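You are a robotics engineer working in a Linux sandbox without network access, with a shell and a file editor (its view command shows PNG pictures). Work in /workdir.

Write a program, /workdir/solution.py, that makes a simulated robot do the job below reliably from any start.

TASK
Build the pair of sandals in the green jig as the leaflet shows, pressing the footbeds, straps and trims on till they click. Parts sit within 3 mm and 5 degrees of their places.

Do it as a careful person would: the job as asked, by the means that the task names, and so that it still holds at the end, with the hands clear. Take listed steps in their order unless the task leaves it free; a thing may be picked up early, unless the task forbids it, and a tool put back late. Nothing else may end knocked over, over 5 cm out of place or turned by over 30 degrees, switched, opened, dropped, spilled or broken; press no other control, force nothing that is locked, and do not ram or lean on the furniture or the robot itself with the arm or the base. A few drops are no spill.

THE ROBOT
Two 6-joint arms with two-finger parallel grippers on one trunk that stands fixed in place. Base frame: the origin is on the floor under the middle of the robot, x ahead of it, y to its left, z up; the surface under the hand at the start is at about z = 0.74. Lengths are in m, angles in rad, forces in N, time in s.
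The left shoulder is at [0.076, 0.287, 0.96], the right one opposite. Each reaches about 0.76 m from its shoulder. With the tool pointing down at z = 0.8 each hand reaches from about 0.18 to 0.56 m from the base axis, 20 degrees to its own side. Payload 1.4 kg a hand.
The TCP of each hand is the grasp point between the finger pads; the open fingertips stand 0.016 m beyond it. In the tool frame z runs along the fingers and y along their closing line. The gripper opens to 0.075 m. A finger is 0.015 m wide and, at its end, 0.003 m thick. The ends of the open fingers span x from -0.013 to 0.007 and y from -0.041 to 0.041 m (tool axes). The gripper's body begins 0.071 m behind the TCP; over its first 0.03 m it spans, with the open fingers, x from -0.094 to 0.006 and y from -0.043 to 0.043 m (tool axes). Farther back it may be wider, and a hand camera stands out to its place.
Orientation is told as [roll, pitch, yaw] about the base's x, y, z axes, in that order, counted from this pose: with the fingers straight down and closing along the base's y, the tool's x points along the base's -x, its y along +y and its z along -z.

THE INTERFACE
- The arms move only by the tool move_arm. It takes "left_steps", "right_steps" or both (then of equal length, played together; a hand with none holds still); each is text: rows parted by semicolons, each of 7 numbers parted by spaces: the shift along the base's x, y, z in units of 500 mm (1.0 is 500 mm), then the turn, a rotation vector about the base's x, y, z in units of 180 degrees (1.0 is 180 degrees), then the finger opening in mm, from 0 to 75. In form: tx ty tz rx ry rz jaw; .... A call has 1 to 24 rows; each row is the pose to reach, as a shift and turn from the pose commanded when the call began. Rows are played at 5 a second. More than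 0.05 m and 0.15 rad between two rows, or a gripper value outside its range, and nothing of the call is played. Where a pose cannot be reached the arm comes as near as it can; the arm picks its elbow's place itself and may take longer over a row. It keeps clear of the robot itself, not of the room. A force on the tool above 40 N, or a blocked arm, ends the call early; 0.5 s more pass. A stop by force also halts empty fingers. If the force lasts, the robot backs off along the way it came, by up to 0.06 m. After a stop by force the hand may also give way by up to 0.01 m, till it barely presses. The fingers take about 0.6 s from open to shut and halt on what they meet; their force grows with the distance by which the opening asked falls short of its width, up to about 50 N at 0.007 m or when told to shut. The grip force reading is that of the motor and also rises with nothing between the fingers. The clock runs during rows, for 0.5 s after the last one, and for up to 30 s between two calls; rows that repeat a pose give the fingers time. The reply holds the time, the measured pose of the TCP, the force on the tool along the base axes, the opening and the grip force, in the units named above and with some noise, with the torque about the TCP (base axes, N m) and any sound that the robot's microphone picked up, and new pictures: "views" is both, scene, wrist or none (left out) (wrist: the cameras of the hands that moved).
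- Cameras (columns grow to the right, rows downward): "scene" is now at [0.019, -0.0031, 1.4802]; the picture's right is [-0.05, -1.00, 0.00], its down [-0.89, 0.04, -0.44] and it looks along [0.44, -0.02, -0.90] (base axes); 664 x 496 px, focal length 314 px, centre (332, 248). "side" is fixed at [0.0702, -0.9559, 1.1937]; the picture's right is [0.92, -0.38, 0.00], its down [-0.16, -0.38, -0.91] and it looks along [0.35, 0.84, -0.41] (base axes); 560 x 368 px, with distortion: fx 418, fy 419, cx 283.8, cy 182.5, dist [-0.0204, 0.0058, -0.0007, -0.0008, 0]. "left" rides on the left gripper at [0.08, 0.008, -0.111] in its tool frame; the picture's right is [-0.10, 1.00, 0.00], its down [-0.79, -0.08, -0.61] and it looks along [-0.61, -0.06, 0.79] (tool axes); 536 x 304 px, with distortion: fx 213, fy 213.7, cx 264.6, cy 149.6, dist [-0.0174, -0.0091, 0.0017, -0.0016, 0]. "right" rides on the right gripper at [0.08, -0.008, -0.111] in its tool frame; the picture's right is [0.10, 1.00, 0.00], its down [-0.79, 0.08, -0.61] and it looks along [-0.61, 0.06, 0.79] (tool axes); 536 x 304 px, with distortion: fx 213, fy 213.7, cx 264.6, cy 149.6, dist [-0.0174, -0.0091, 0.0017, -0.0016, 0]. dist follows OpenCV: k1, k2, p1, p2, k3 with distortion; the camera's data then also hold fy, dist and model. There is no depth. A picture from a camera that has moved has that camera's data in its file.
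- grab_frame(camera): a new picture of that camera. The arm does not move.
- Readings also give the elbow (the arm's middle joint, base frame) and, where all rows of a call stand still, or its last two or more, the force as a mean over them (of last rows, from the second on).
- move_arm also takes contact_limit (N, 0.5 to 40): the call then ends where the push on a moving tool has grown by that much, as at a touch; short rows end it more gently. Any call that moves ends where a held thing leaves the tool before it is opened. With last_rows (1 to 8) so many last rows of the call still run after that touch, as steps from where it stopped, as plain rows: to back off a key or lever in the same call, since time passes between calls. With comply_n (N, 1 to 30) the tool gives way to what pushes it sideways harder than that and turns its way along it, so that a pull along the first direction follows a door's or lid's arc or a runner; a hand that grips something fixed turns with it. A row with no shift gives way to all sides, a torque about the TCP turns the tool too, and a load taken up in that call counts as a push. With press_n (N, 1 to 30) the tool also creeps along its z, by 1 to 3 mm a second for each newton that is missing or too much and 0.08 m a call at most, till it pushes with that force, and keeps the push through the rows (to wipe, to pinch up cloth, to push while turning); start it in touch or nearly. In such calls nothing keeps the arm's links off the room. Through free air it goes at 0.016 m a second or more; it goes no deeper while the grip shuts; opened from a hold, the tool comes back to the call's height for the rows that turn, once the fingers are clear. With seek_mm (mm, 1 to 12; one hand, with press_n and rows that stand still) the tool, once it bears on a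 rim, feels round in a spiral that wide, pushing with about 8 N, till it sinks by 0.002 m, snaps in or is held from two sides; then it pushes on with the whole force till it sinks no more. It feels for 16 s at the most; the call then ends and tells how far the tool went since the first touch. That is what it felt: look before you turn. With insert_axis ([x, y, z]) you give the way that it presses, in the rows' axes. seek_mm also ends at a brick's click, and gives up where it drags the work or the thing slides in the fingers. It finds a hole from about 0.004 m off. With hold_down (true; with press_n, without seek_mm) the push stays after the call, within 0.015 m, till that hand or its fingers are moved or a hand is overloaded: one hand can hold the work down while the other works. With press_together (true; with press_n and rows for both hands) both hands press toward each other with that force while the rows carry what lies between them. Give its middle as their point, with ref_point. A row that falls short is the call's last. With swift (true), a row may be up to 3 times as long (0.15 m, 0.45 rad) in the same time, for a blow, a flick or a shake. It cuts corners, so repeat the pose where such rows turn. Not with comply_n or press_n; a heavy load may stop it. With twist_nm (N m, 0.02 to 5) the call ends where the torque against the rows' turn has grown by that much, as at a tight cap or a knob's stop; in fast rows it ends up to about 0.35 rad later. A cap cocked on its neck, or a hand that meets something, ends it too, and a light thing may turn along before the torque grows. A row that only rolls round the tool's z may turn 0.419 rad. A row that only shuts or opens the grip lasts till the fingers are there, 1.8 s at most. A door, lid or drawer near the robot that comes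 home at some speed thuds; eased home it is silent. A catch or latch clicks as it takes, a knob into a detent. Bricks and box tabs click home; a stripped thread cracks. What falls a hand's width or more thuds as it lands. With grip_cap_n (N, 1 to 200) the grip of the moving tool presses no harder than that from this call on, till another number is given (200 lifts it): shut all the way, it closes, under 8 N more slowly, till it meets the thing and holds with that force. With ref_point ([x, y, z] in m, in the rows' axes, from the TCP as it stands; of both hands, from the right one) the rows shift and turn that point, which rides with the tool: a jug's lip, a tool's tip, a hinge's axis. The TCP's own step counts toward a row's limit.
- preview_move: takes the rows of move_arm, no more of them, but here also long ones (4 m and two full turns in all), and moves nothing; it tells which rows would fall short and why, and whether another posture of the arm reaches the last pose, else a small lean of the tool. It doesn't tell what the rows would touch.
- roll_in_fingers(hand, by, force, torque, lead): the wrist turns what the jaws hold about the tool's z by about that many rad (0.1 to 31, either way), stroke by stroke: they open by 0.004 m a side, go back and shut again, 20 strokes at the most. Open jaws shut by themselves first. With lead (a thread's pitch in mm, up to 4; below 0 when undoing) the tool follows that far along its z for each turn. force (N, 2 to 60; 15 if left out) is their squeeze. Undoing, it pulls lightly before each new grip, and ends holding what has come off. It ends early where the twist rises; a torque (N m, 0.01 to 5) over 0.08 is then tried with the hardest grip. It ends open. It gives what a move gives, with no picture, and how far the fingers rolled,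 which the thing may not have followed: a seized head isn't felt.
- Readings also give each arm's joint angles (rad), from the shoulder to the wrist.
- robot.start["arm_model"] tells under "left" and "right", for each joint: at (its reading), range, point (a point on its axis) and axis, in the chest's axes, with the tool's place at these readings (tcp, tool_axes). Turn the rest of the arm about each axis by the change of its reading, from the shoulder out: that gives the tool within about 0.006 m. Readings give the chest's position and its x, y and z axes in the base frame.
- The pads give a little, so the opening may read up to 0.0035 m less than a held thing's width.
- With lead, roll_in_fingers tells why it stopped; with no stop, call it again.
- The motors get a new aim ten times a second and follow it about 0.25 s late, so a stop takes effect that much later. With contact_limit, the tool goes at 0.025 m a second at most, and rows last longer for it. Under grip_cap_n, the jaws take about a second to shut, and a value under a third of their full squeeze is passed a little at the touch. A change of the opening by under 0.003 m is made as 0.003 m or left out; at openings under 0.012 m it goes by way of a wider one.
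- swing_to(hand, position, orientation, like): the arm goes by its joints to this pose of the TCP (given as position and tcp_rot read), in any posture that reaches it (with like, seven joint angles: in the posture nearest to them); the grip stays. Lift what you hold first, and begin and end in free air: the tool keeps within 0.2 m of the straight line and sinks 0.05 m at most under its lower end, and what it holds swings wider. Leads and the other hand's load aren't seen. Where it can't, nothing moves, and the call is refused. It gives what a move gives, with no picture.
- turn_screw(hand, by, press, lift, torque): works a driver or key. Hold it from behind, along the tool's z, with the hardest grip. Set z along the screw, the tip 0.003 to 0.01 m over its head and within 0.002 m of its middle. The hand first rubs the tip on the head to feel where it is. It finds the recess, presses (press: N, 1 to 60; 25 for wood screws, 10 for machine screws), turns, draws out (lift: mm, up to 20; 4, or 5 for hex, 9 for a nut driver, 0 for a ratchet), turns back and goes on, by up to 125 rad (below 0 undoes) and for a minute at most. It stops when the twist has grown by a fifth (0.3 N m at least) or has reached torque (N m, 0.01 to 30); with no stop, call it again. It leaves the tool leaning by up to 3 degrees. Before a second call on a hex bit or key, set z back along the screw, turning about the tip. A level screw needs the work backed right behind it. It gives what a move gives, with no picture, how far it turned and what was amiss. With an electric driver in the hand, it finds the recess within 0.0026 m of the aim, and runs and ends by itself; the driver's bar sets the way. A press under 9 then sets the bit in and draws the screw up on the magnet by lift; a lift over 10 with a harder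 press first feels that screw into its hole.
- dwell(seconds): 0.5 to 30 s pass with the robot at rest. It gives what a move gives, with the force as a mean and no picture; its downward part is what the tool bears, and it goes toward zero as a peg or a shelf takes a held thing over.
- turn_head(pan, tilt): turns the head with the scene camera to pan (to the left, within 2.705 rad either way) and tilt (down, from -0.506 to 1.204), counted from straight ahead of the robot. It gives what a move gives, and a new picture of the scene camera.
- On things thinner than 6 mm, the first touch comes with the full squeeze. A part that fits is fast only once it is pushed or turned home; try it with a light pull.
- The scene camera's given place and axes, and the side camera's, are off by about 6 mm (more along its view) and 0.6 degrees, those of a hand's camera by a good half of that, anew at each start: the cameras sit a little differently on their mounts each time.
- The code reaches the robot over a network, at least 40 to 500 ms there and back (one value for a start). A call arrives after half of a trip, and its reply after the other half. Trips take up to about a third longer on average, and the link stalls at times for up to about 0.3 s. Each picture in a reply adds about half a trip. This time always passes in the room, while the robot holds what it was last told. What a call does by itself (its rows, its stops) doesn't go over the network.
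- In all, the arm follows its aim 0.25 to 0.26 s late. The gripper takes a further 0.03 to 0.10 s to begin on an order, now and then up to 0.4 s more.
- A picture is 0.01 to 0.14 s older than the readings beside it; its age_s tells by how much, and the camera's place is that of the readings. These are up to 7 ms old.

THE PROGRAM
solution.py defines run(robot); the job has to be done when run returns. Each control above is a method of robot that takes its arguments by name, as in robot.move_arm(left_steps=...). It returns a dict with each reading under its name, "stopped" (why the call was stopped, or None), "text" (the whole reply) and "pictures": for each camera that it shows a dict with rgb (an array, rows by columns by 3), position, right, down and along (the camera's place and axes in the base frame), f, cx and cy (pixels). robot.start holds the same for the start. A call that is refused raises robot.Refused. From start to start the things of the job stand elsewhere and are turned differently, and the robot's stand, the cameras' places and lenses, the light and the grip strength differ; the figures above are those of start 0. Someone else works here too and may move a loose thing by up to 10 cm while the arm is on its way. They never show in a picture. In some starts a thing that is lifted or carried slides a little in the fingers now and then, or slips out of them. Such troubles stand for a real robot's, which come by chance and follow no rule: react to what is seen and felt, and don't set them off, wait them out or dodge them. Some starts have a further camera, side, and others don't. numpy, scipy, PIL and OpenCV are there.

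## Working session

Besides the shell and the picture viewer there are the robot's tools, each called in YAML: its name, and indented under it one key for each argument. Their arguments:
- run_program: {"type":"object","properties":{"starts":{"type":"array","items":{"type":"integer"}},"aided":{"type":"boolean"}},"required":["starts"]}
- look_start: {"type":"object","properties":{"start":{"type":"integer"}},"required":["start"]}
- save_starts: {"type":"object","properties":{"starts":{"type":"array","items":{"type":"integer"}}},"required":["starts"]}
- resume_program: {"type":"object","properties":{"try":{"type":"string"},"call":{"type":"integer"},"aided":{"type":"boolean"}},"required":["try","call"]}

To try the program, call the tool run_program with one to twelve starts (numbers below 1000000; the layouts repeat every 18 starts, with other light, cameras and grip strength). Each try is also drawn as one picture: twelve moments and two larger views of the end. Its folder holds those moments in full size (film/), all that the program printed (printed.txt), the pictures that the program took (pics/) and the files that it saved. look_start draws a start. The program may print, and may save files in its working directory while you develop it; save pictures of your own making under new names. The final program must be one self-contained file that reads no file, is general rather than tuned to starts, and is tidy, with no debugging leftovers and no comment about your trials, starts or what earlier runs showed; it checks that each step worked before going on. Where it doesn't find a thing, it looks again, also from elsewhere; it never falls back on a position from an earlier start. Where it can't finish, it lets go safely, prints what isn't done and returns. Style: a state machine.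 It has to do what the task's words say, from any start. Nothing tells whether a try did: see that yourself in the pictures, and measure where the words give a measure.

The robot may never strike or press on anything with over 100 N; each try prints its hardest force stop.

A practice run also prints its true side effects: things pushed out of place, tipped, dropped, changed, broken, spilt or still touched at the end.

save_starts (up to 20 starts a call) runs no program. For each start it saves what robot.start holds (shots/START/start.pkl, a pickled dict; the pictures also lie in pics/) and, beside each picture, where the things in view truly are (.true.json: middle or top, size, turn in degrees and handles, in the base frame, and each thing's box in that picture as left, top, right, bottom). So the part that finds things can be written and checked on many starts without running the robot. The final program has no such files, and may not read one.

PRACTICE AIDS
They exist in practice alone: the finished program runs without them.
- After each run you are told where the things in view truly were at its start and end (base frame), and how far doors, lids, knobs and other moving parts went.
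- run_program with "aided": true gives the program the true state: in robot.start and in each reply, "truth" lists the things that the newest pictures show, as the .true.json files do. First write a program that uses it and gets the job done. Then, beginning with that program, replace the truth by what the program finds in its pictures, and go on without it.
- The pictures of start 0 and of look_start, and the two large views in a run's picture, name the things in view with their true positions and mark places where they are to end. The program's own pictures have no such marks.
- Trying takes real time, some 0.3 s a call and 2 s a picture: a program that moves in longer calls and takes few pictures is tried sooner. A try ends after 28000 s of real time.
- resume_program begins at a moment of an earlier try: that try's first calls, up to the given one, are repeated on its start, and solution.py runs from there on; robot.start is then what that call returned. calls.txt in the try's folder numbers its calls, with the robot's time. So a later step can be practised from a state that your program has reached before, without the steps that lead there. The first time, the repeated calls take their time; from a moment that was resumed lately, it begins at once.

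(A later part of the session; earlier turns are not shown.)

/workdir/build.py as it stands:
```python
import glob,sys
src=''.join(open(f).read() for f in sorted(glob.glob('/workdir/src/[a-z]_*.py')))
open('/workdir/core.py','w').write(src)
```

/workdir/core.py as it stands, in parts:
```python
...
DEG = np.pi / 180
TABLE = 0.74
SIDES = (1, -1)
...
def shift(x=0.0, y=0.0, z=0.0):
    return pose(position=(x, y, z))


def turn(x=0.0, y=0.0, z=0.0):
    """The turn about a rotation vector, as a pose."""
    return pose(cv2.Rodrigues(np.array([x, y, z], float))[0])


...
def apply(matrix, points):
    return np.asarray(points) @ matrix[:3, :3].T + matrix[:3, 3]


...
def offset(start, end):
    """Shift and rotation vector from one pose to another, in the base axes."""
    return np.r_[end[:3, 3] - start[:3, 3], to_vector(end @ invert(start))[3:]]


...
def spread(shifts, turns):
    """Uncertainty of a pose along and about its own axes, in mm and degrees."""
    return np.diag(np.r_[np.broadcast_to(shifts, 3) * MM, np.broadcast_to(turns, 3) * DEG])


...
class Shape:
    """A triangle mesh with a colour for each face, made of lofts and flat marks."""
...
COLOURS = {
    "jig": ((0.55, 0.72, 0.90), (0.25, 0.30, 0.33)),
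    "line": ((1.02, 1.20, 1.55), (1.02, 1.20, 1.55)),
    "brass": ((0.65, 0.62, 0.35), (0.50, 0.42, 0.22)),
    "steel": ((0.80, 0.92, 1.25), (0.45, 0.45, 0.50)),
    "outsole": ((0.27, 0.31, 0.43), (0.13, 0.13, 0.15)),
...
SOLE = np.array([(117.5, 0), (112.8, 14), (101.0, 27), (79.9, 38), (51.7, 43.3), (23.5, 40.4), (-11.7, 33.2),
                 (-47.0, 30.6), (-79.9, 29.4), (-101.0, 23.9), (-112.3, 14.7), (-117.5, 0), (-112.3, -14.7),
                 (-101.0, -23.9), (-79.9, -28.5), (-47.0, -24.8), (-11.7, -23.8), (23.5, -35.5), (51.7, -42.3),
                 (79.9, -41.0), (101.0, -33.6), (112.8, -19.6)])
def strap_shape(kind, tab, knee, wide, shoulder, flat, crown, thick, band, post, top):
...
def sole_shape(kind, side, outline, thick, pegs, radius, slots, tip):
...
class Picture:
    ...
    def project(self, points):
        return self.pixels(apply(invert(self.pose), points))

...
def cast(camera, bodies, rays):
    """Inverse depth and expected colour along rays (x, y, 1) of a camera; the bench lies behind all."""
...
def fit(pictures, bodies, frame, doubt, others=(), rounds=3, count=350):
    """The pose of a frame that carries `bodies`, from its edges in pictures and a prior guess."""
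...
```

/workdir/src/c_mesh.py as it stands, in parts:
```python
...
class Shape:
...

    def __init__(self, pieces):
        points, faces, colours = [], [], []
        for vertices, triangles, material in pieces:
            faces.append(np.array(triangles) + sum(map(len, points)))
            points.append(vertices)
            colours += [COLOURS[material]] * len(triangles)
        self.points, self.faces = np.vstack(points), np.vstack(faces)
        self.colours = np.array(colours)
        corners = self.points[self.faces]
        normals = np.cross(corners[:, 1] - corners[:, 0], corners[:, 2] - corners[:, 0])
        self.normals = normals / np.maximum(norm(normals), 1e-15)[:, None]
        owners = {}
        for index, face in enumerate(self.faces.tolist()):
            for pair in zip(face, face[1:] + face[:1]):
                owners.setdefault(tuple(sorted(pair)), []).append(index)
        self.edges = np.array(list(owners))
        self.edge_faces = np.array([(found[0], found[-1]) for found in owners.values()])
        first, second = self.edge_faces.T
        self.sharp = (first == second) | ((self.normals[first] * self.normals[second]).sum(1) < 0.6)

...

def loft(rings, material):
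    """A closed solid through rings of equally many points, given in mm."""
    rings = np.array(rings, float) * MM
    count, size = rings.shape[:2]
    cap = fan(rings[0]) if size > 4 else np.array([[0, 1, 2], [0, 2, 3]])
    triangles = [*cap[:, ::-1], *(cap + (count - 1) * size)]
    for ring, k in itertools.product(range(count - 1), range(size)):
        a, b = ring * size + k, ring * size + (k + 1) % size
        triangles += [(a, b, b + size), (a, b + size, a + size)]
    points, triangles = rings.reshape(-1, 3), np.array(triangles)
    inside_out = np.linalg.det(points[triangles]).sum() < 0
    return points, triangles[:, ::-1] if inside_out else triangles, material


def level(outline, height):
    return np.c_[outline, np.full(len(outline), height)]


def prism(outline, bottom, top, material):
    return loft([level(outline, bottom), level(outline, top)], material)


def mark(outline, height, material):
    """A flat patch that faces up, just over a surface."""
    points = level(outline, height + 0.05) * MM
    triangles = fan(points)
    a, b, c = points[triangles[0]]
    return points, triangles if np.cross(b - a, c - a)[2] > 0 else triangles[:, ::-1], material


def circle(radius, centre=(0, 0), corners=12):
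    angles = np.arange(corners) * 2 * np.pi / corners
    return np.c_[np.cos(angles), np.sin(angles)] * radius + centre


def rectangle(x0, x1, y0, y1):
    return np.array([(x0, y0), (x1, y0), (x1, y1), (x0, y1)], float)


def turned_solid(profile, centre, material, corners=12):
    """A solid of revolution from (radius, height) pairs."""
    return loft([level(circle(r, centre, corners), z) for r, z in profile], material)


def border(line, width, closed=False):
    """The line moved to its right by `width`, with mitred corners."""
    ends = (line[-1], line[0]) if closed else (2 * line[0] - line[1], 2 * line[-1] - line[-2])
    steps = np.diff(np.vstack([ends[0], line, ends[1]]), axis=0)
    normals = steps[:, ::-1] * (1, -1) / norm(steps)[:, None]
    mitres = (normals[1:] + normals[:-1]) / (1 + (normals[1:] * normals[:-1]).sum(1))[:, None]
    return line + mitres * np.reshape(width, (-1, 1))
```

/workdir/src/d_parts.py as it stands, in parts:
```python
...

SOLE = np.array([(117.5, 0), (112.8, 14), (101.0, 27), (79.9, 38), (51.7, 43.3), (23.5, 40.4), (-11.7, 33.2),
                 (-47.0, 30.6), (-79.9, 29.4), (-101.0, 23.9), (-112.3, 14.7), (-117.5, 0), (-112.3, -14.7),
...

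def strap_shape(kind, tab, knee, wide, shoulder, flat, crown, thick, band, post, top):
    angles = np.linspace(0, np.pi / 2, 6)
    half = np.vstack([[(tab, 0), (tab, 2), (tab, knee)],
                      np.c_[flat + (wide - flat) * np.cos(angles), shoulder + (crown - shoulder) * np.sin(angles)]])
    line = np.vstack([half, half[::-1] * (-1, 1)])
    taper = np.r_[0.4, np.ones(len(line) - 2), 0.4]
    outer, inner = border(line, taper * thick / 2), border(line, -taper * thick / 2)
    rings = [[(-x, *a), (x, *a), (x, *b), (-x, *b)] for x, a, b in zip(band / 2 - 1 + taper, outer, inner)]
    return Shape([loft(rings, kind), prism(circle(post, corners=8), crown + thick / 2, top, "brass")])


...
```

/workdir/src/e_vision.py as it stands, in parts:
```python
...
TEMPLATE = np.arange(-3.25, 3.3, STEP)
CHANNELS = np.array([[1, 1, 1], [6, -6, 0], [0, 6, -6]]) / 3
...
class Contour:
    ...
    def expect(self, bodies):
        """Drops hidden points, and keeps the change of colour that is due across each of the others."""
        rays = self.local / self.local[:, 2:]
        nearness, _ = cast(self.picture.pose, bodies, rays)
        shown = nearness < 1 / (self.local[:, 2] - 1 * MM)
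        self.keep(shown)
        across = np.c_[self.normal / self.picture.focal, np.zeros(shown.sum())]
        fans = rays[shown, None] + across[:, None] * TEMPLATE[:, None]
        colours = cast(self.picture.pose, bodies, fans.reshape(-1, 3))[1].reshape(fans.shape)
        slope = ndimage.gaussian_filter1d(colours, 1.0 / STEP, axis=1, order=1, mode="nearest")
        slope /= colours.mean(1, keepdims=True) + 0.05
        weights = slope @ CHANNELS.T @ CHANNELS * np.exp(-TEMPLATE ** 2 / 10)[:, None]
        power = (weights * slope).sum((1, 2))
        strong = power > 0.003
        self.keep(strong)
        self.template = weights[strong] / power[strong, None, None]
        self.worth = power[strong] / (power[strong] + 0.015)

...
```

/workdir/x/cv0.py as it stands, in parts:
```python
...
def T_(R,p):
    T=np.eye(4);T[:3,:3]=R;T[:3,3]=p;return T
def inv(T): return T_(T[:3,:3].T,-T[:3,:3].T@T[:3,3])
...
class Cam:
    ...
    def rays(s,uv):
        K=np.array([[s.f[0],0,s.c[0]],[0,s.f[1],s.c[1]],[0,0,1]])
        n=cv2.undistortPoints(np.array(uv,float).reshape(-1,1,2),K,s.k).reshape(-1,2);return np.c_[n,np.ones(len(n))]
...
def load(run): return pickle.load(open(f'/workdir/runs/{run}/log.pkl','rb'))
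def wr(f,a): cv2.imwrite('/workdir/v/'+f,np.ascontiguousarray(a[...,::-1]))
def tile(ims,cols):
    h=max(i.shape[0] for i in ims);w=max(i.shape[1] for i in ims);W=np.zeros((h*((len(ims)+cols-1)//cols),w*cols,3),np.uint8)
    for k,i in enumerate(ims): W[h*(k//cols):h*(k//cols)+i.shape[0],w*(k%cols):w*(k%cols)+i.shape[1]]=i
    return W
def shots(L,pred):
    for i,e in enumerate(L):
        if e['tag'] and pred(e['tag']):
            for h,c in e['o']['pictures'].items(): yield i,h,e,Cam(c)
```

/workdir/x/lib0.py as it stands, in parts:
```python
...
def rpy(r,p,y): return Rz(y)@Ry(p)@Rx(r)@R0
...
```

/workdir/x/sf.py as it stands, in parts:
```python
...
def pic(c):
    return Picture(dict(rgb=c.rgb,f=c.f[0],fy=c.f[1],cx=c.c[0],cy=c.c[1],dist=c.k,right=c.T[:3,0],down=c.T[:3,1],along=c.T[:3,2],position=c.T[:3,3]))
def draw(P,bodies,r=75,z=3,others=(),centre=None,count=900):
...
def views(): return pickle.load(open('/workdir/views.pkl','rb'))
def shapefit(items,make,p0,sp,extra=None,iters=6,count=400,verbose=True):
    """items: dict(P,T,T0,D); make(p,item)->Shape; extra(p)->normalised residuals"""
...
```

View /workdir/v/a.png

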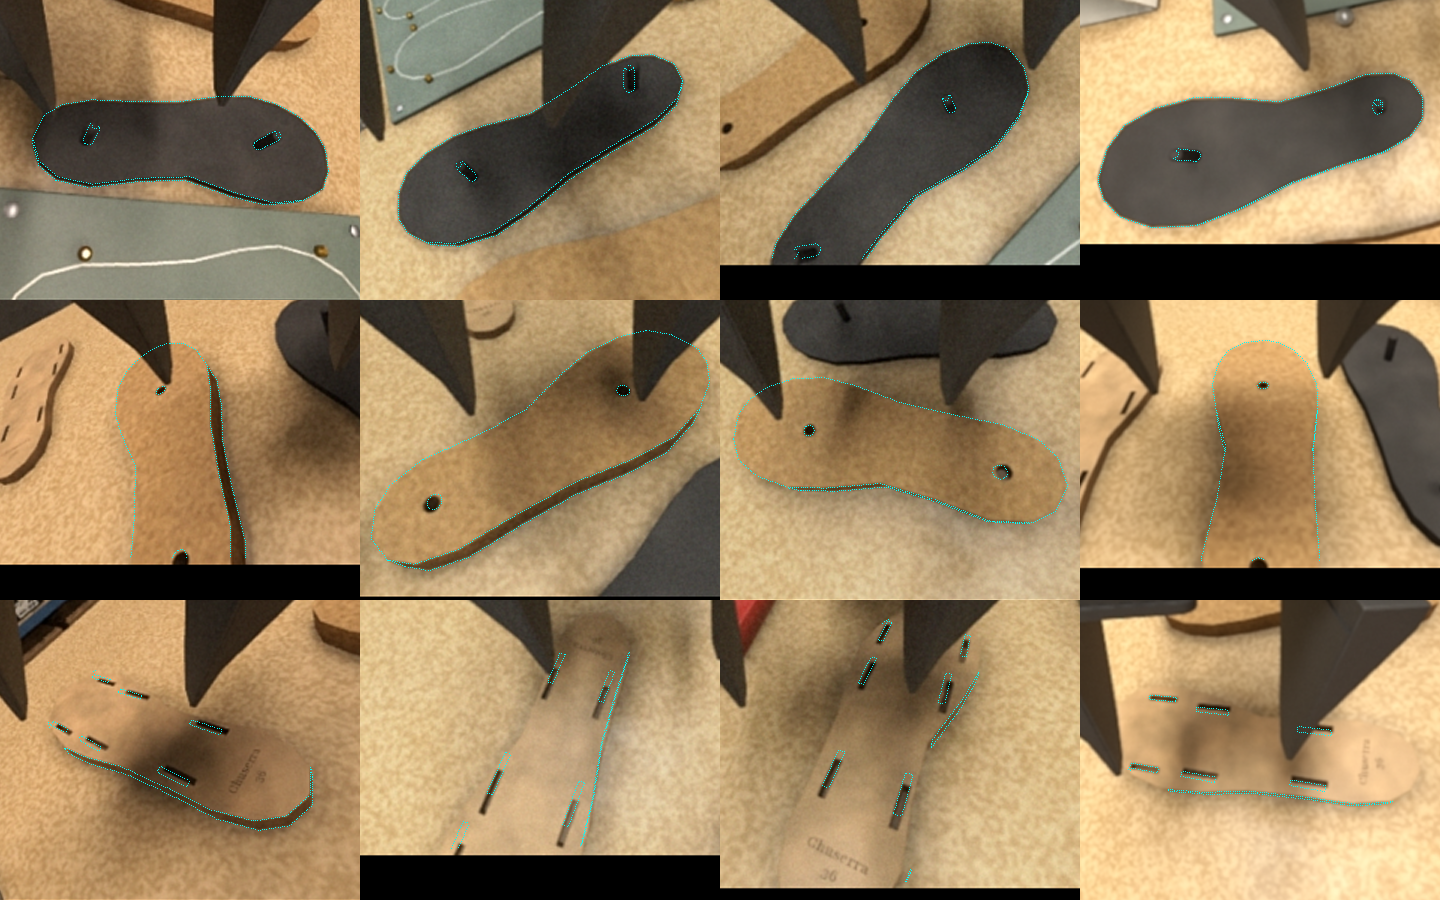

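```bash
cd /workdir/x && cat >> sf.py <<'E'
import core
def colours(items,make):
    """observed colour / nearby bench, regressed on the faces' rise"""
    keep=dict(core.COLOURS);names=list(keep);sh=Shape.shades
    for i,n in enumerate(names): core.COLOURS[n]=((i+2,0,0),(0,0,0))
    Shape.shades=lambda s,T:np.c_[s.colours[:,0,0],s.normals@T[2,:3],np.zeros(len(s.normals))]
    acc={}
    for I in items:
        S=make(I);P=I['P'];px=P.project(apply(I['T'],S.points));lo=np.maximum(px.min(0)-22,0).astype(int);hi=np.minimum(px.max(0)+22,P.size-1).astype(int)
        U,Vv=np.meshgrid(np.arange(lo[0],hi[0]),np.arange(lo[1],hi[1]));K=np.array([[P.focal[0],0,P.centre[0]],[0,P.focal[1],P.centre[1]],[0,0,1]])
        n=cv2.undistortPoints(np.c_[U.ravel(),Vv.ravel()].astype(float)[:,None],K,P.lens)[:,0]
        ne,co=cast(P.pose,[(S,I['T'])],np.c_[n,np.ones(len(n))]);co=co.reshape(*U.shape,3);m=(ne>0).reshape(U.shape);im=P.rgb[Vv,U]
        d=ndimage.distance_transform_edt(~m);ring=(d>3)&(d<10);b=np.median(im[ring],0)
        ring&=(np.abs(im/im.sum(-1,keepdims=True).clip(1)-b/b.sum()).max(-1)<.025)&(im.sum(-1)>.45*b.sum())
        B=np.stack([ndimage.gaussian_filter(im[...,c]*ring,8,truncate=8) for c in range(3)],-1)/(ndimage.gaussian_filter(ring*1.,8,truncate=8)[...,None]+1e-12)
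        flat=(ndimage.maximum_filter(co[...,0],3)==ndimage.minimum_filter(co[...,0],3))&(ndimage.maximum_filter(co[...,1],3)-ndimage.minimum_filter(co[...,1],3)<.4)&m
        flat&=ndimage.distance_transform_edt(m)<25
        for i,nm in enumerate(names):
            for lab,sel in (('top',co[...,1]>.8),('mid',(co[...,1]>.35)&(co[...,1]<.65)),('wall',abs(co[...,1])<.25)):
                s=flat&(co[...,0]==i+2)&sel
                if s.sum()>2: acc.setdefault((nm,lab),[]).append(np.median(im[s]/B[s],0))
    core.COLOURS.update(keep);Shape.shades=sh
    for k,a in acc.items(): print('  ',k,len(a),np.round(np.median(a,0),2).tolist(),'sd',np.round(np.std(a,0),2).tolist())
E
cat > s3.py <<'E'
from sf import *
out=pickle.load(open('/tmp/straps.pkl','rb'))
for k,(items,p) in out.items(): colours(items,lambda I:strap_shape(k,*p))
out=pickle.load(open('/tmp/soles.pkl','rb'))
SL=[(75,0,30.3,25,4),(29,3,26.7,27,4),(-49,3,19.6,23,4)]
for k,th,r in [('outsole',10,3.5),('cork',20,4.2),('footbed',11,4)]:
    colours(out[k],lambda I:sole_shape(k,I['key'][1],SOLE,th,[(50,0),(-82,0)],r,SL if k=='footbed' else [],35))
E
python3 s3.py
```

```text
   ('toe', 'wall') 20 [0.53, 0.27, 0.25] sd [0.07, 0.05, 0.07]
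   ('toe', 'top') 5 [0.76, 0.37, 0.51] sd [0.11, 0.12, 0.12]
   ('brass', 'top') 10 [0.78, 0.69, 0.45] sd [0.21, 0.27, 0.32]
   ('brass', 'wall') 3 [0.37, 0.12, 0.02] sd [0.07, 0.07, 0.03]
   ('toe', 'mid') 3 [0.68, 0.29, 0.38] sd [0.06, 0.02, 0.04]
   ('brass', 'top') 8 [1.14, 1.13, 0.87] sd [0.37, 0.45, 0.5]
   ('brass', 'wall') 1 [0.6, 0.52, 0.27] sd [0.0, 0.0, 0.0]
   ('instep', 'top') 18 [1.12, 1.2, 1.39] sd [0.16, 0.19, 0.28]
   ('instep', 'mid') 3 [1.1, 1.17, 1.35] sd [0.0, 0.01, 0.04]
   ('instep', 'wall') 18 [0.67, 0.64, 0.59] sd [0.13, 0.15, 0.2]
   ('brass', 'top') 4 [0.88, 0.87, 0.65] sd [0.32, 0.37, 0.36]
   ('ankle', 'top') 10 [0.38, 0.49, 0.83] sd [0.05, 0.07, 0.12]
   ('ankle', 'wall') 10 [0.25, 0.28, 0.38] sd [0.04, 0.05, 0.07]
   ('brass', 'wall') 2 [0.87, 0.75, 0.42] sd [0.04, 0.03, 0.03]
   ('outsole', 'top') 12 [0.34, 0.38, 0.47] sd [0.02, 0.02, 0.03]
   ('outsole', 'mid') 6 [0.23, 0.25, 0.31] sd [0.15, 0.17, 0.21]
   ('outsole', 'wall') 10 [0.18, 0.17, 0.15] sd [0.05, 0.04, 0.03]
   ('cork', 'top') 12 [0.94, 0.86, 0.75] sd [0.05, 0.05, 0.04]
   ('cork', 'wall') 9 [0.53, 0.44, 0.32] sd [0.05, 0.05, 0.06]
   ('hole', 'top') 5 [0.27, 0.21, 0.13] sd [0.06, 0.1, 0.16]
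   ('footbed', 'top') 12 [0.99, 0.96, 0.94] sd [0.04, 0.04, 0.04]
   ('hole', 'top') 12 [0.77, 0.74, 0.73] sd [0.23, 0.24, 0.26]
   ('footbed', 'wall') 4 [0.6, 0.52, 0.43] sd [0.02, 0.02, 0.02]
```

```bash
cd /workdir && python3 - <<'E'
import re
s=open('src/d_parts.py').read()
for k,v in dict(toe='((0.74, 0.35, 0.47), (0.53, 0.27, 0.25))',instep='((1.10, 1.17, 1.35), (0.67, 0.64, 0.59))',ankle='((0.38, 0.48, 0.80), (0.25, 0.28, 0.38))',
  outsole='((0.34, 0.38, 0.47), (0.18, 0.17, 0.15))',cork='((0.94, 0.86, 0.75), (0.53, 0.44, 0.32))',footbed='((0.99, 0.96, 0.94), (0.60, 0.52, 0.43))',hole='((0.22, 0.17, 0.12), (0.22, 0.17, 0.12))',brass='((0.90, 0.85, 0.55), (0.62, 0.52, 0.27))').items():
    s=re.sub(r'    "%s": .*'%k,'    "%s": %s,'%(k,v),s)
open('src/d_parts.py','w').write(s)
E
python3 build.py; cd x; python3 s1.py | grep -A1 rms; cat > s4.py <<'E'
from sf import *
out=pickle.load(open('/tmp/soles.pkl','rb'))
def mk(p,I):
    k,side=I['key'];o=np.reshape(p[:44],(22,2));q=p[44:]
    th=dict(outsole=q[0],cork=20,footbed=q[1])[k]
    return sole_shape(k,side,o,th,[q[2:4],q[4:6]],q[6] if k=='outsole' else q[7],[(*q[8+4*i:12+4*i],q[20]) for i in range(3)] if k=='footbed' else [],35)
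q=[8,11,50,0,-82,0,3.5,4.2, 70,0,30.3,25, 24,3,26.7,27, -54,3,19.6,23, 4]
p0=np.r_[SOLE.ravel(),q];sp=np.r_[[.7]*44,2,.3,2,2,2,2,1,1,[4,2,1,2]*3,1]
items=out['outsole']+out['cork']+out['footbed']
def extra(p):
    o=np.reshape(p[:44],(22,2));return [(o[0,0]-117.5)/.1,(o[11,0]+117.5)/.1,(o[4,1]-o[18,1]-86)/.3,(o[0,1])/.2,o[11,1]/.2]
p=p0
for rep in range(3):
    for I in out['footbed']:
        e=fit([I['P']],[(mk(p,I),np.eye(4))],I['T'],spread((4,2,1),(1,1,1)));I['T']=e.pose
    p=shapefit(items,mk,np.r_[p0[:44],p[44:]],sp,extra,verbose=rep==2,iters=4)
pickle.dump((out,p),open('/tmp/soles2.pkl','wb'))
wr('a.png',tile([draw(I['P'],[(mk(p,I),I['T'])],(120,100),2) for I in out['footbed'][::2]],3))
E
python3 s4.py
```

```text
5 rms 0.186 sup 0.85 [30.08, 7.93, 30.79, 16.53, 8.14, 35.64, 2.94, 23.87, 2.11, 41.81]
  sd [0.06, 0.71, 0.07, 0.17, 0.18, 0.08, 0.03, 0.07, 0.08, 0.11]
--
5 rms 0.197 sup 0.74 [26.68, 7.13, 30.13, 24.75, 7.37, 51.52, 3.16, 26.08, 2.32, 57.83]
  sd [0.06, 0.31, 0.06, 0.17, 0.2, 0.12, 0.03, 0.09, 0.07, 0.13]
--
5 rms 0.208 sup 0.83 [19.57, 7.69, 29.69, 34.0, 7.44, 69.58, 3.02, 22.02, 2.18, 75.97]
  sd [0.06, 0.18, 0.07, 0.15, 0.14, 0.15, 0.03, 0.09, 0.11, 0.14]
3 rms 0.186 sup 0.88 [117.58, -0.0, 112.78, 13.68, 100.83, 26.67, 79.63, 37.62, 51.73, 43.16, 23.56, 40.36, -11.59, 33.02, -46.98, 30.28, -79.78, 29.34, -100.75, 23.84, -112.69, 14.49, -117.58, 0.02, -112.54, -14.43, -100.89, -23.65, -79.71, -28.22, -46.82, -24.48, -11.79, -23.66, 23.66, -35.5, 51.82, -41.97, 80.08, -40.61, 100.66, -33.46, 112.7, -19.55, 5.59, 9.97, 49.01, 0.09, -84.4, 0.12, 3.79, 4.47, 71.86, -0.31, 30.22, 25.04, 26.09, -0.24, 26.87, 27.22, -51.46, -0.22, 19.54, 23.35, 4.28]
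  sd [0.09, 0.18, 0.31, 0.4, 0.35, 0.29, 0.37, 0.22, 0.31, 0.17, 0.51, 0.17, 0.42, 0.15, 0.62, 0.15, 0.29, 0.16, 0.2, 0.18, 0.16, 0.2, 0.09, 0.16, 0.18, 0.25, 0.3, 0.22, 0.37, 0.17, 0.58, 0.16, 0.27, 0.15, 0.57, 0.23, 0.45, 0.19, 0.5, 0.23, 0.37, 0.3, 0.3, 0.43, 0.12, 0.14, 0.15, 0.17, 0.12, 0.17, 0.04, 0.04, 0.35, 0.2, 0.07, 0.3, 0.25, 0.16, 0.06, 0.21, 0.18, 0.15, 0.05, 0.14, 0.04]
```

View /workdir/v/a.png

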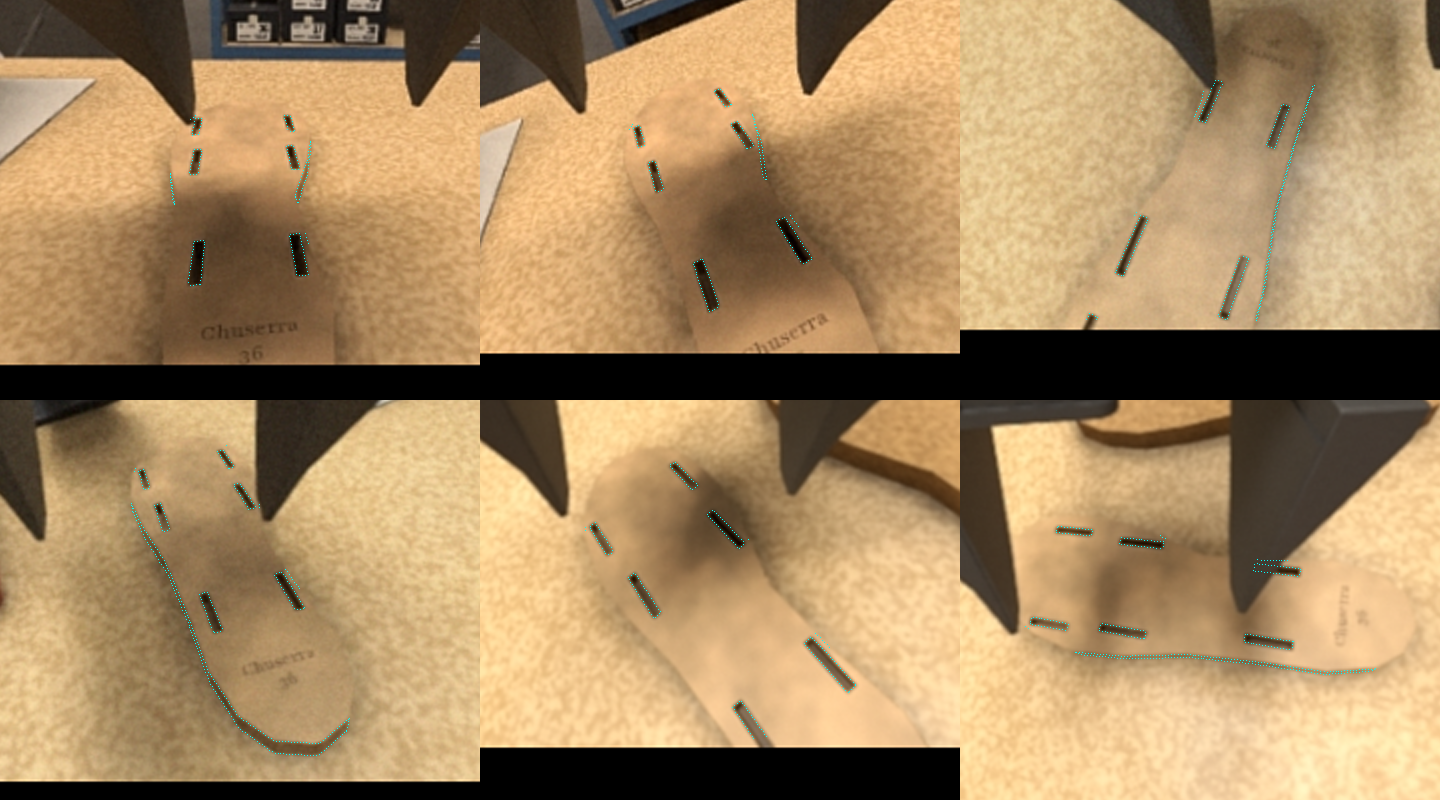

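```bash
cd /workdir && python3 - <<'E'
s=open('src/c_mesh.py').read()
s=s.replace('''def loft(rings, material):
    """A closed solid through rings of equally many points, given in mm."""''','''def loft(rings, material, capped=True):
    """A solid through rings of equally many points, given in mm."""''')
s=s.replace('''    triangles = [*cap[:, ::-1], *(cap + (count - 1) * size)]
''','''    triangles = [*cap[:, ::-1], *(cap + (count - 1) * size)] if capped else []
''')
open('src/c_mesh.py','w').write(s)
E
cat >> src/d_parts.py <<'E'


def ball(radius, half_height, centre, material, corners=10):
    angles = np.radians([-70, -35, 0, 35, 70])
    return turned_solid(np.c_[radius * np.cos(angles), centre[2] + half_height * np.sin(angles)], centre[:2],
                        material, corners)


def flower_shape(reach, petal, half, height, base, heart, top):
    petals = [ball(petal, half, (y, x, height), "petal") for x, y in circle(reach, corners=6)]
    return Shape([*petals, prism(circle(base), 0, height, "petal"), ball(heart, 3, (0, 0, top - 3), "brass")])


def buckle_shape(length, width, corner, tube, height, bar, disc, seat):
    path = np.vstack([circle(corner, np.multiply(signs, (length - corner, width - corner)))[(3 * k + np.arange(4)) % 12]
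                      for k, signs in enumerate([(1, 1), (-1, 1), (-1, -1), (1, -1)])])
    rings = [level(border(path, tube * np.sin(a), True), height - tube * np.cos(a)) for a in np.linspace(0, 2 * np.pi, 9)]
    return Shape([loft(rings, "brass", False), prism(circle(disc), 0, seat, "brass"),
                  prism(rectangle(-length, length, -bar, bar), seat, height + 1.5, "brass")])


def dome_shape(radius, wall, top, foot):
    angles = np.radians([0, 25, 50, 75])
    profile = [(foot, 0), (foot, wall - 0.1), *np.c_[radius * np.cos(angles), wall + (top - wall) * np.sin(angles)]]
    return Shape([turned_solid(profile, (0, 0), "steel", 16)])


def jig_shape(outline, grow, line, apart, length, width, plate, pins, pin, pin_top, screw_x, screw_y):
    pieces = [prism(rectangle(-length, length, -width, width), -plate, 0, "jig")]
    for side in SIDES:
        for edge, height, material in ((grow + line, 0, "line"), (grow - line, 0.05, "jig")):
            pieces.append(mark((border(outline, edge, True) + (0, apart)) * (1, side), height, material))
        pieces += [prism(circle(pin, (x, (y + apart) * side), 8), 0, pin_top, "brass") for x, y in pins]
        pieces += [mark(circle(4, (end * screw_x, side * screw_y), 8), 1, "line") for end in SIDES]
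    return Shape(pieces)
E
python3 build.py; cd x; cat > s5.py <<'E'
from sf import *
V=views();out={};ims=[]
G=dict(flower=(flower_shape,[9,4.7,2,6.5,7,4,10],[1,1,1,1.5,1,1,.3]),buckle=(buckle_shape,[12.5,15,5,2,7,2.5,7.5,6],[.3,.3,2,.5,.5,1,1,1]),dome=(dome_shape,[8,6,12,7.5],[.3,2,.3,1]))
for k,(mk,p0,sp) in G.items():
    S=mk(*p0);items=[]
    for v in V:
        t=v['t']
        if not t or k not in t['name']: continue
        P=pic(v['c']);T=shift(*t['centre'][:2],TABLE)@turn(z=(t['yaw']+90)*DEG)
        e=max((fit([P],[(S,np.eye(4))],shift(a,b)@T,spread((4,4,1),(1,1,3))) for a,b in [(0,0),(-.012,.012),(.006,0),(-.006,.006),(0,.008)]),key=lambda e:e.support)
        print(k,v['run'],'%.2f'%e.support,np.round(offset(T,e.pose)*1000,1))
        items.append(dict(P=P,T=e.pose,T0=T,D=spread((15,15,1),(.7,.7,3)),sup=e.support))
    p=shapefit(items,lambda p,I:mk(*p),p0,sp);S=mk(*p);colours(items,lambda I:S)
    ims+=[draw(I['P'],[(S,I['T'])],24,5) for I in items]
wr('a.png',tile(ims,6))
E
python3 s5.py
```

```text
flower 006_start1 0.83 [-2.7 -1.4  0.6 -2.9 -2.5 -7. ]
flower 006_start1 0.82 [-1.3 -1.3  0.5  0.1  2.  -5.7]
flower 006_start13 0.70 [-3.2  5.9  0.4  0.1 -0.9  4.2]
flower 006_start13 0.75 [-4.5  5.5  0.6 -1.8  0.9  1.1]
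5 rms 0.202 sup 0.87 [9.37, 4.84, 2.0, 5.44, 6.9, 4.2, 10.04]
  sd [0.08, 0.06, 0.73, 0.37, 0.26, 0.09, 0.29]
buckle 006_start1 0.54 [-2.6 -0.9 -0.4  0.2  1.2 -7.4]
buckle 006_start1 0.46 [-1.8 -2.4 -0.5 -6.   4.1 -6.6]
buckle 006_start10 0.49 [-12.8  10.8  -0.3   3.5  -0.6  13.7]
buckle 006_start10 0.42 [-11.7  10.2  -0.3  -3.1  -1.5   1.9]
buckle 006_start13 0.41 [-4.9  2.5 -0.5 -2.9  0.4 -0.7]
buckle 006_start13 0.51 [-4.2  5.3 -0.3  2.8  2.5 12. ]
5 rms 0.262 sup 0.71 [13.19, 15.53, 6.38, 0.93, 6.93, 2.95, 7.28, 5.63]
  sd [0.06, 0.07, 0.19, 0.03, 0.33, 0.1, 0.12, 0.36]
dome 006_start13 0.29 [ 7.3 -0.3  0.1 -0.1 -0.1 -1. ]
dome 006_start13 0.49 [-8.3 12.4 -0.3 -0.3 -0.8  0.2]
5 rms 0.257 sup 0.40 [8.18, 5.93, 12.02, 7.67]
  sd [0.19, 0.54, 0.3, 0.27]
```

View /workdir/v/a.png

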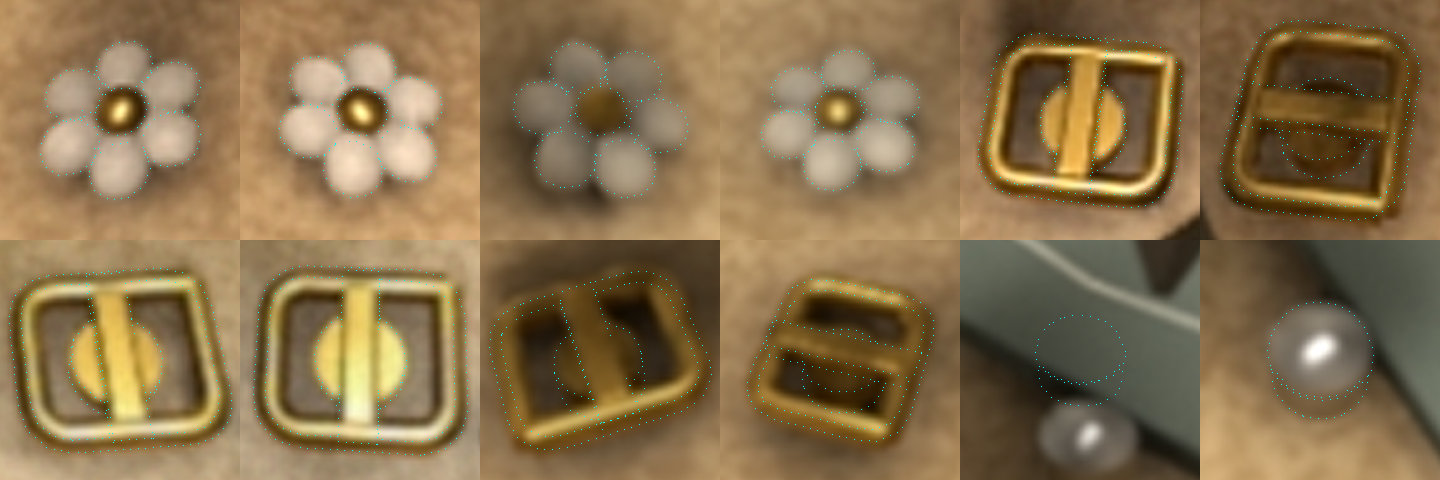

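```bash
cd /workdir && python3 - <<'E'
s=open('src/c_mesh.py').read()
s=s.replace('''    def __init__(self, pieces):
        points, faces, colours = [], [], []''','''    def __init__(self, pieces, shiny=False):
        self.channel_weights = (0.1, 1, 1) if shiny else (1, 1, 1)
        points, faces, colours = [], [], []''')
open('src/c_mesh.py','w').write(s)
s=open('src/e_vision.py').read()
s=s.replace('''        weights = slope @ CHANNELS.T @ CHANNELS * np.exp(-TEMPLATE ** 2 / 10)[:, None]
''','''        trust = np.array([shape.channel_weights for shape, _ in bodies])[self.source[:, 0].astype(int), None]
        weights = (slope @ CHANNELS.T * trust) @ CHANNELS * np.exp(-TEMPLATE ** 2 / 10)[:, None]
''')
open('src/e_vision.py','w').write(s)
s=open('src/d_parts.py').read()
s=s.replace('''seat, height + 1.5, "brass")])''','''seat, height + 1.5, "brass")], shiny=True)''').replace('''"steel", 16)])''','''"steel", 16)], shiny=True)''')
import pickle,sys,numpy as np
sys.path.insert(0,'x');import sf
p=pickle.load(open('/tmp/soles2.pkl','rb'))[1];o=np.round(p[:44].reshape(22,2),1);o[0]=117.5,0;o[11]=-117.5,0
import textwrap
t='SOLE = np.array(['+', '.join('(%.1f,~%.1f)'%tuple(v) for v in o)+'])'
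t=textwrap.fill(t,118,subsequent_indent=' '*17).replace('~',' ')
s=s[:s.index('SOLE = ')]+t+'\n'+s[s.index('\n\ndef strap_shape'):]
open('src/d_parts.py','w').write(s)
E
python3 build.py; cd x; python3 s5.py | grep -A1 rms;  cat > s6.py <<'E'
from sf import *
V=views();items=[]
PINS=[(123,0),(85.5,40.7),(85.5,-44.8),(-78.5,35),(-78.5,-33.6),(-122,0)]
def mk(p,I=None): return jig_shape(SOLE,*p[:6],np.reshape(p[10:],(6,2)),*p[6:10])
p0=np.r_[.3,.6,57.8,133.5,124,6,3.5,7,122.5,112.5,np.ravel(PINS)];S=mk(p0)
t0=time.time()
for v in V:
    if v['tag']!='jig': continue
    P=pic(v['c']);T=v['J']@shift(z=.006)
    e=fit([P],[(S,np.eye(4))],T,spread((2,2,1),.5),count=600)
    if e.support>.5: items.append(dict(P=P,T=e.pose,T0=T,D=spread(3,1),sup=e.support))
print(len(items),time.time()-t0,np.mean([I['sup'] for I in items]))
items=items[::2]
p=shapefit(items,mk,p0,np.r_[.3,.3,1,2,2,2,1,2,2,2,[2]*12],count=900,iters=5);S=mk(p)
print(np.mean([offset(I['T0'],I['T']) for I in items],0)*1000)
colours(items[::3],lambda I:S)
wr('a.png',tile([draw(I['P'],[(S,I['T'])],(170,130),2,count=1500) for I in items[::14]],2))
E
python3 s6.py
```

```text
5 rms 0.202 sup 0.87 [9.37, 4.84, 2.0, 5.44, 6.9, 4.2, 10.04]
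  sd [0.08, 0.06, 0.73, 0.37, 0.26, 0.09, 0.29]
--
5 rms 0.270 sup 0.71 [13.11, 15.45, 6.31, 0.99, 6.99, 3.05, 6.99, 5.58]
  sd [0.06, 0.07, 0.2, 0.03, 0.3, 0.1, 0.1, 0.35]
--
5 rms 0.245 sup 0.45 [7.94, 7.26, 11.95, 7.3]
  sd [0.15, 1.48, 0.3, 0.34]
106 6.201086521148682 0.7629340674498849
4 rms 0.172 sup 0.83 [0.19, 0.57, 57.9, 134.25, 124.28, 7.02, 3.65, 4.99, 122.51, 112.53, 123.45, 0.15, 85.01, 40.72, 85.26, -45.07, -79.54, 34.81, -79.47, -33.75, -122.26, 0.15]
  sd [0.01, 0.01, 0.02, 0.03, 0.04, 0.06, 0.01, 0.04, 0.08, 0.08, 0.1, 0.06, 0.08, 0.05, 0.08, 0.05, 0.04, 0.04, 0.03, 0.03, 0.04, 0.04]
[-0.277 -0.014  0.59  -0.248  1.923 -0.214]
```

View /workdir/v/a.png

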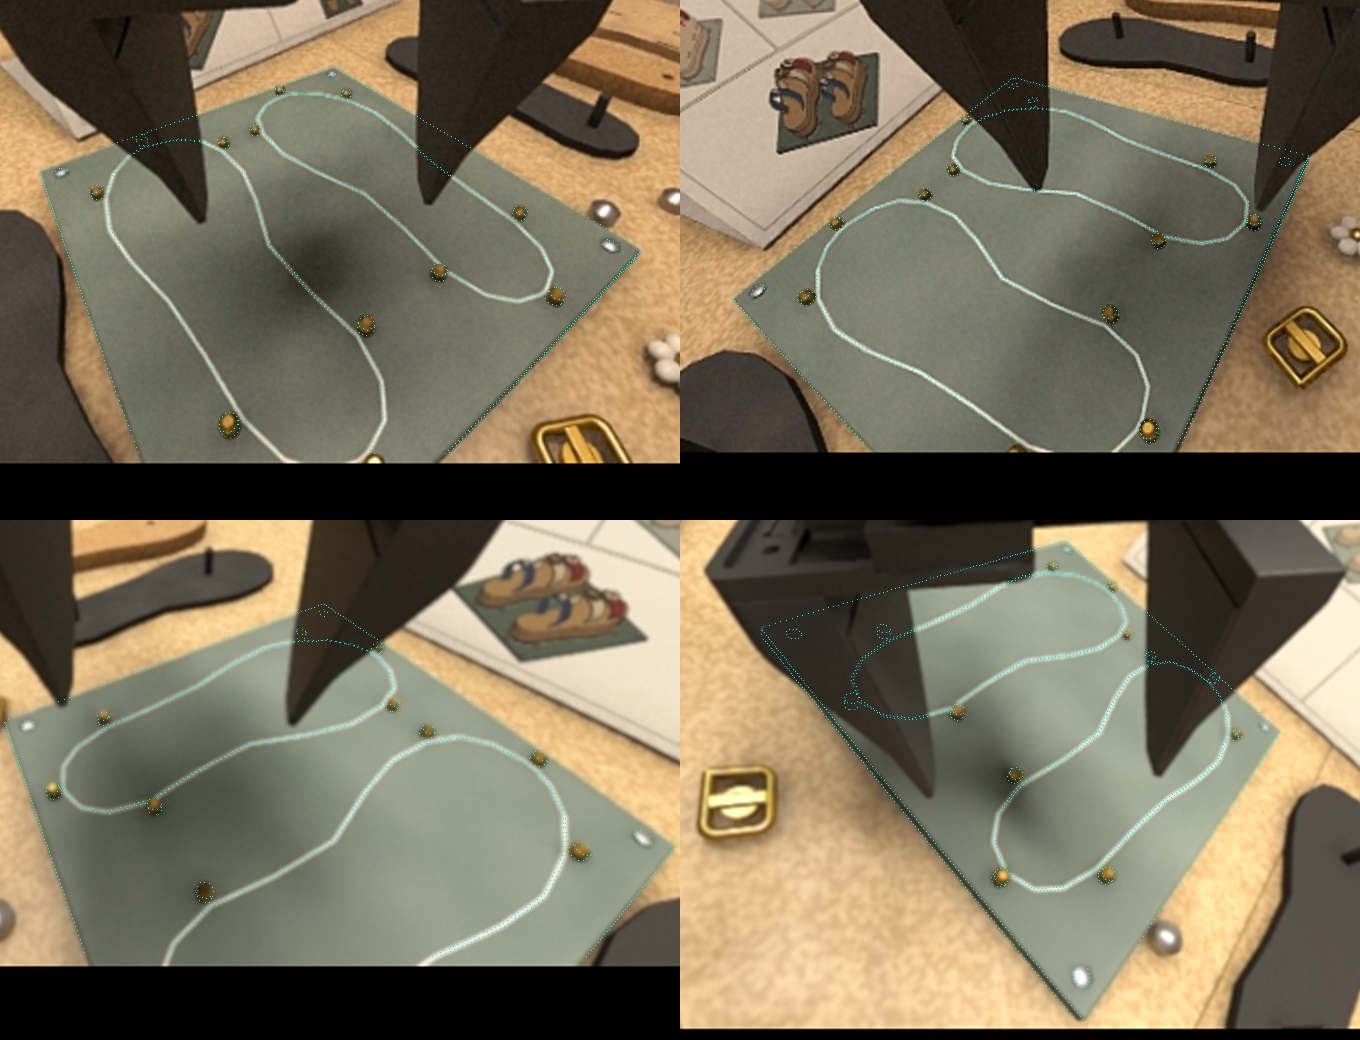

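```bash
cd /workdir/x && cat > t3.py <<'E'
from cv0 import *
L=load('007_start13');ims=[]
S=[(h,e,c) for i,h,e,c in shots(L,lambda t:t=='jaw')]
for k in (0,3,5,6,9,11):
    h,e,c=S[k];print(h,e['o'][h+'_grip_width'])
    a=(255*(c.rgb[::-1,::-1]/255.)**.55).astype(np.uint8)[:200,90:450]
    ims.append(cv2.resize(a,None,fx=2,fy=2,interpolation=cv2.INTER_CUBIC))
wr('a.png',tile([ims[i] for i in (0,3,1,4,2,5)],2))
# triangulate
h,e,c=S[0];Tt=T_(rpy(*e['o'][h+'_tcp_rot']),e['o'][h+'_position']);M=inv(Tt)@c.T
pts=dict(Atip=((340,469),(424,463)),Aknee=((291,413),(385,402)),Ash=((131,295),(269,285)),Abo=((61,187),(215,176)),Aib=((212,222),(356,210)),Ais=((344,436),(427,432)),Btip=((625,442),(546,451)),Bknee=((668,386),(578,394)),Bbo=((860,187),(731,193)),Bbi=((750,192),(613,199)),Bis=((613,415),(533,422)))
for k,(a,b) in pts.items():
    uv=np.array([a,b])/2.5+(80,0);uv=np.array([535,303])-uv;r=c.rays(uv)@M[:3,:3].T
    s=1 if k[0]=='A' else -1
    o=[M[:3,3]-[0,s*.0375,0],M[:3,3]-[0,s*.015,0]]
    t=np.linalg.lstsq(np.c_[r[0],-r[1]],o[1]-o[0],rcond=None)[0];print(k,np.round((o[0]+r[0]*t[0])*1000,1))
E
python3 t3.py
```

```text
left 0.075
left 0.03
left 0.0
right 0.075
right 0.03
right 0.0
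Atip [ 8.5 -0.1 16.2]
Aknee [ 4.8  7.3 -5.7]
Ash [ 11.3  20.4 -50.8]
Abo [  5.7  24.1 -67.3]
Aib [  6.6   4.5 -60.3]
Ais [ 0.7 -1.5 12.4]
Btip [ 7.  -3.9 17.8]
Bknee [ 6.4 -9.4 -6.5]
Bbo [  8.3 -26.  -60.8]
Bbi [  9.3  -5.9 -61.7]
Bis [ 1.3 -0.7 12.2]
```

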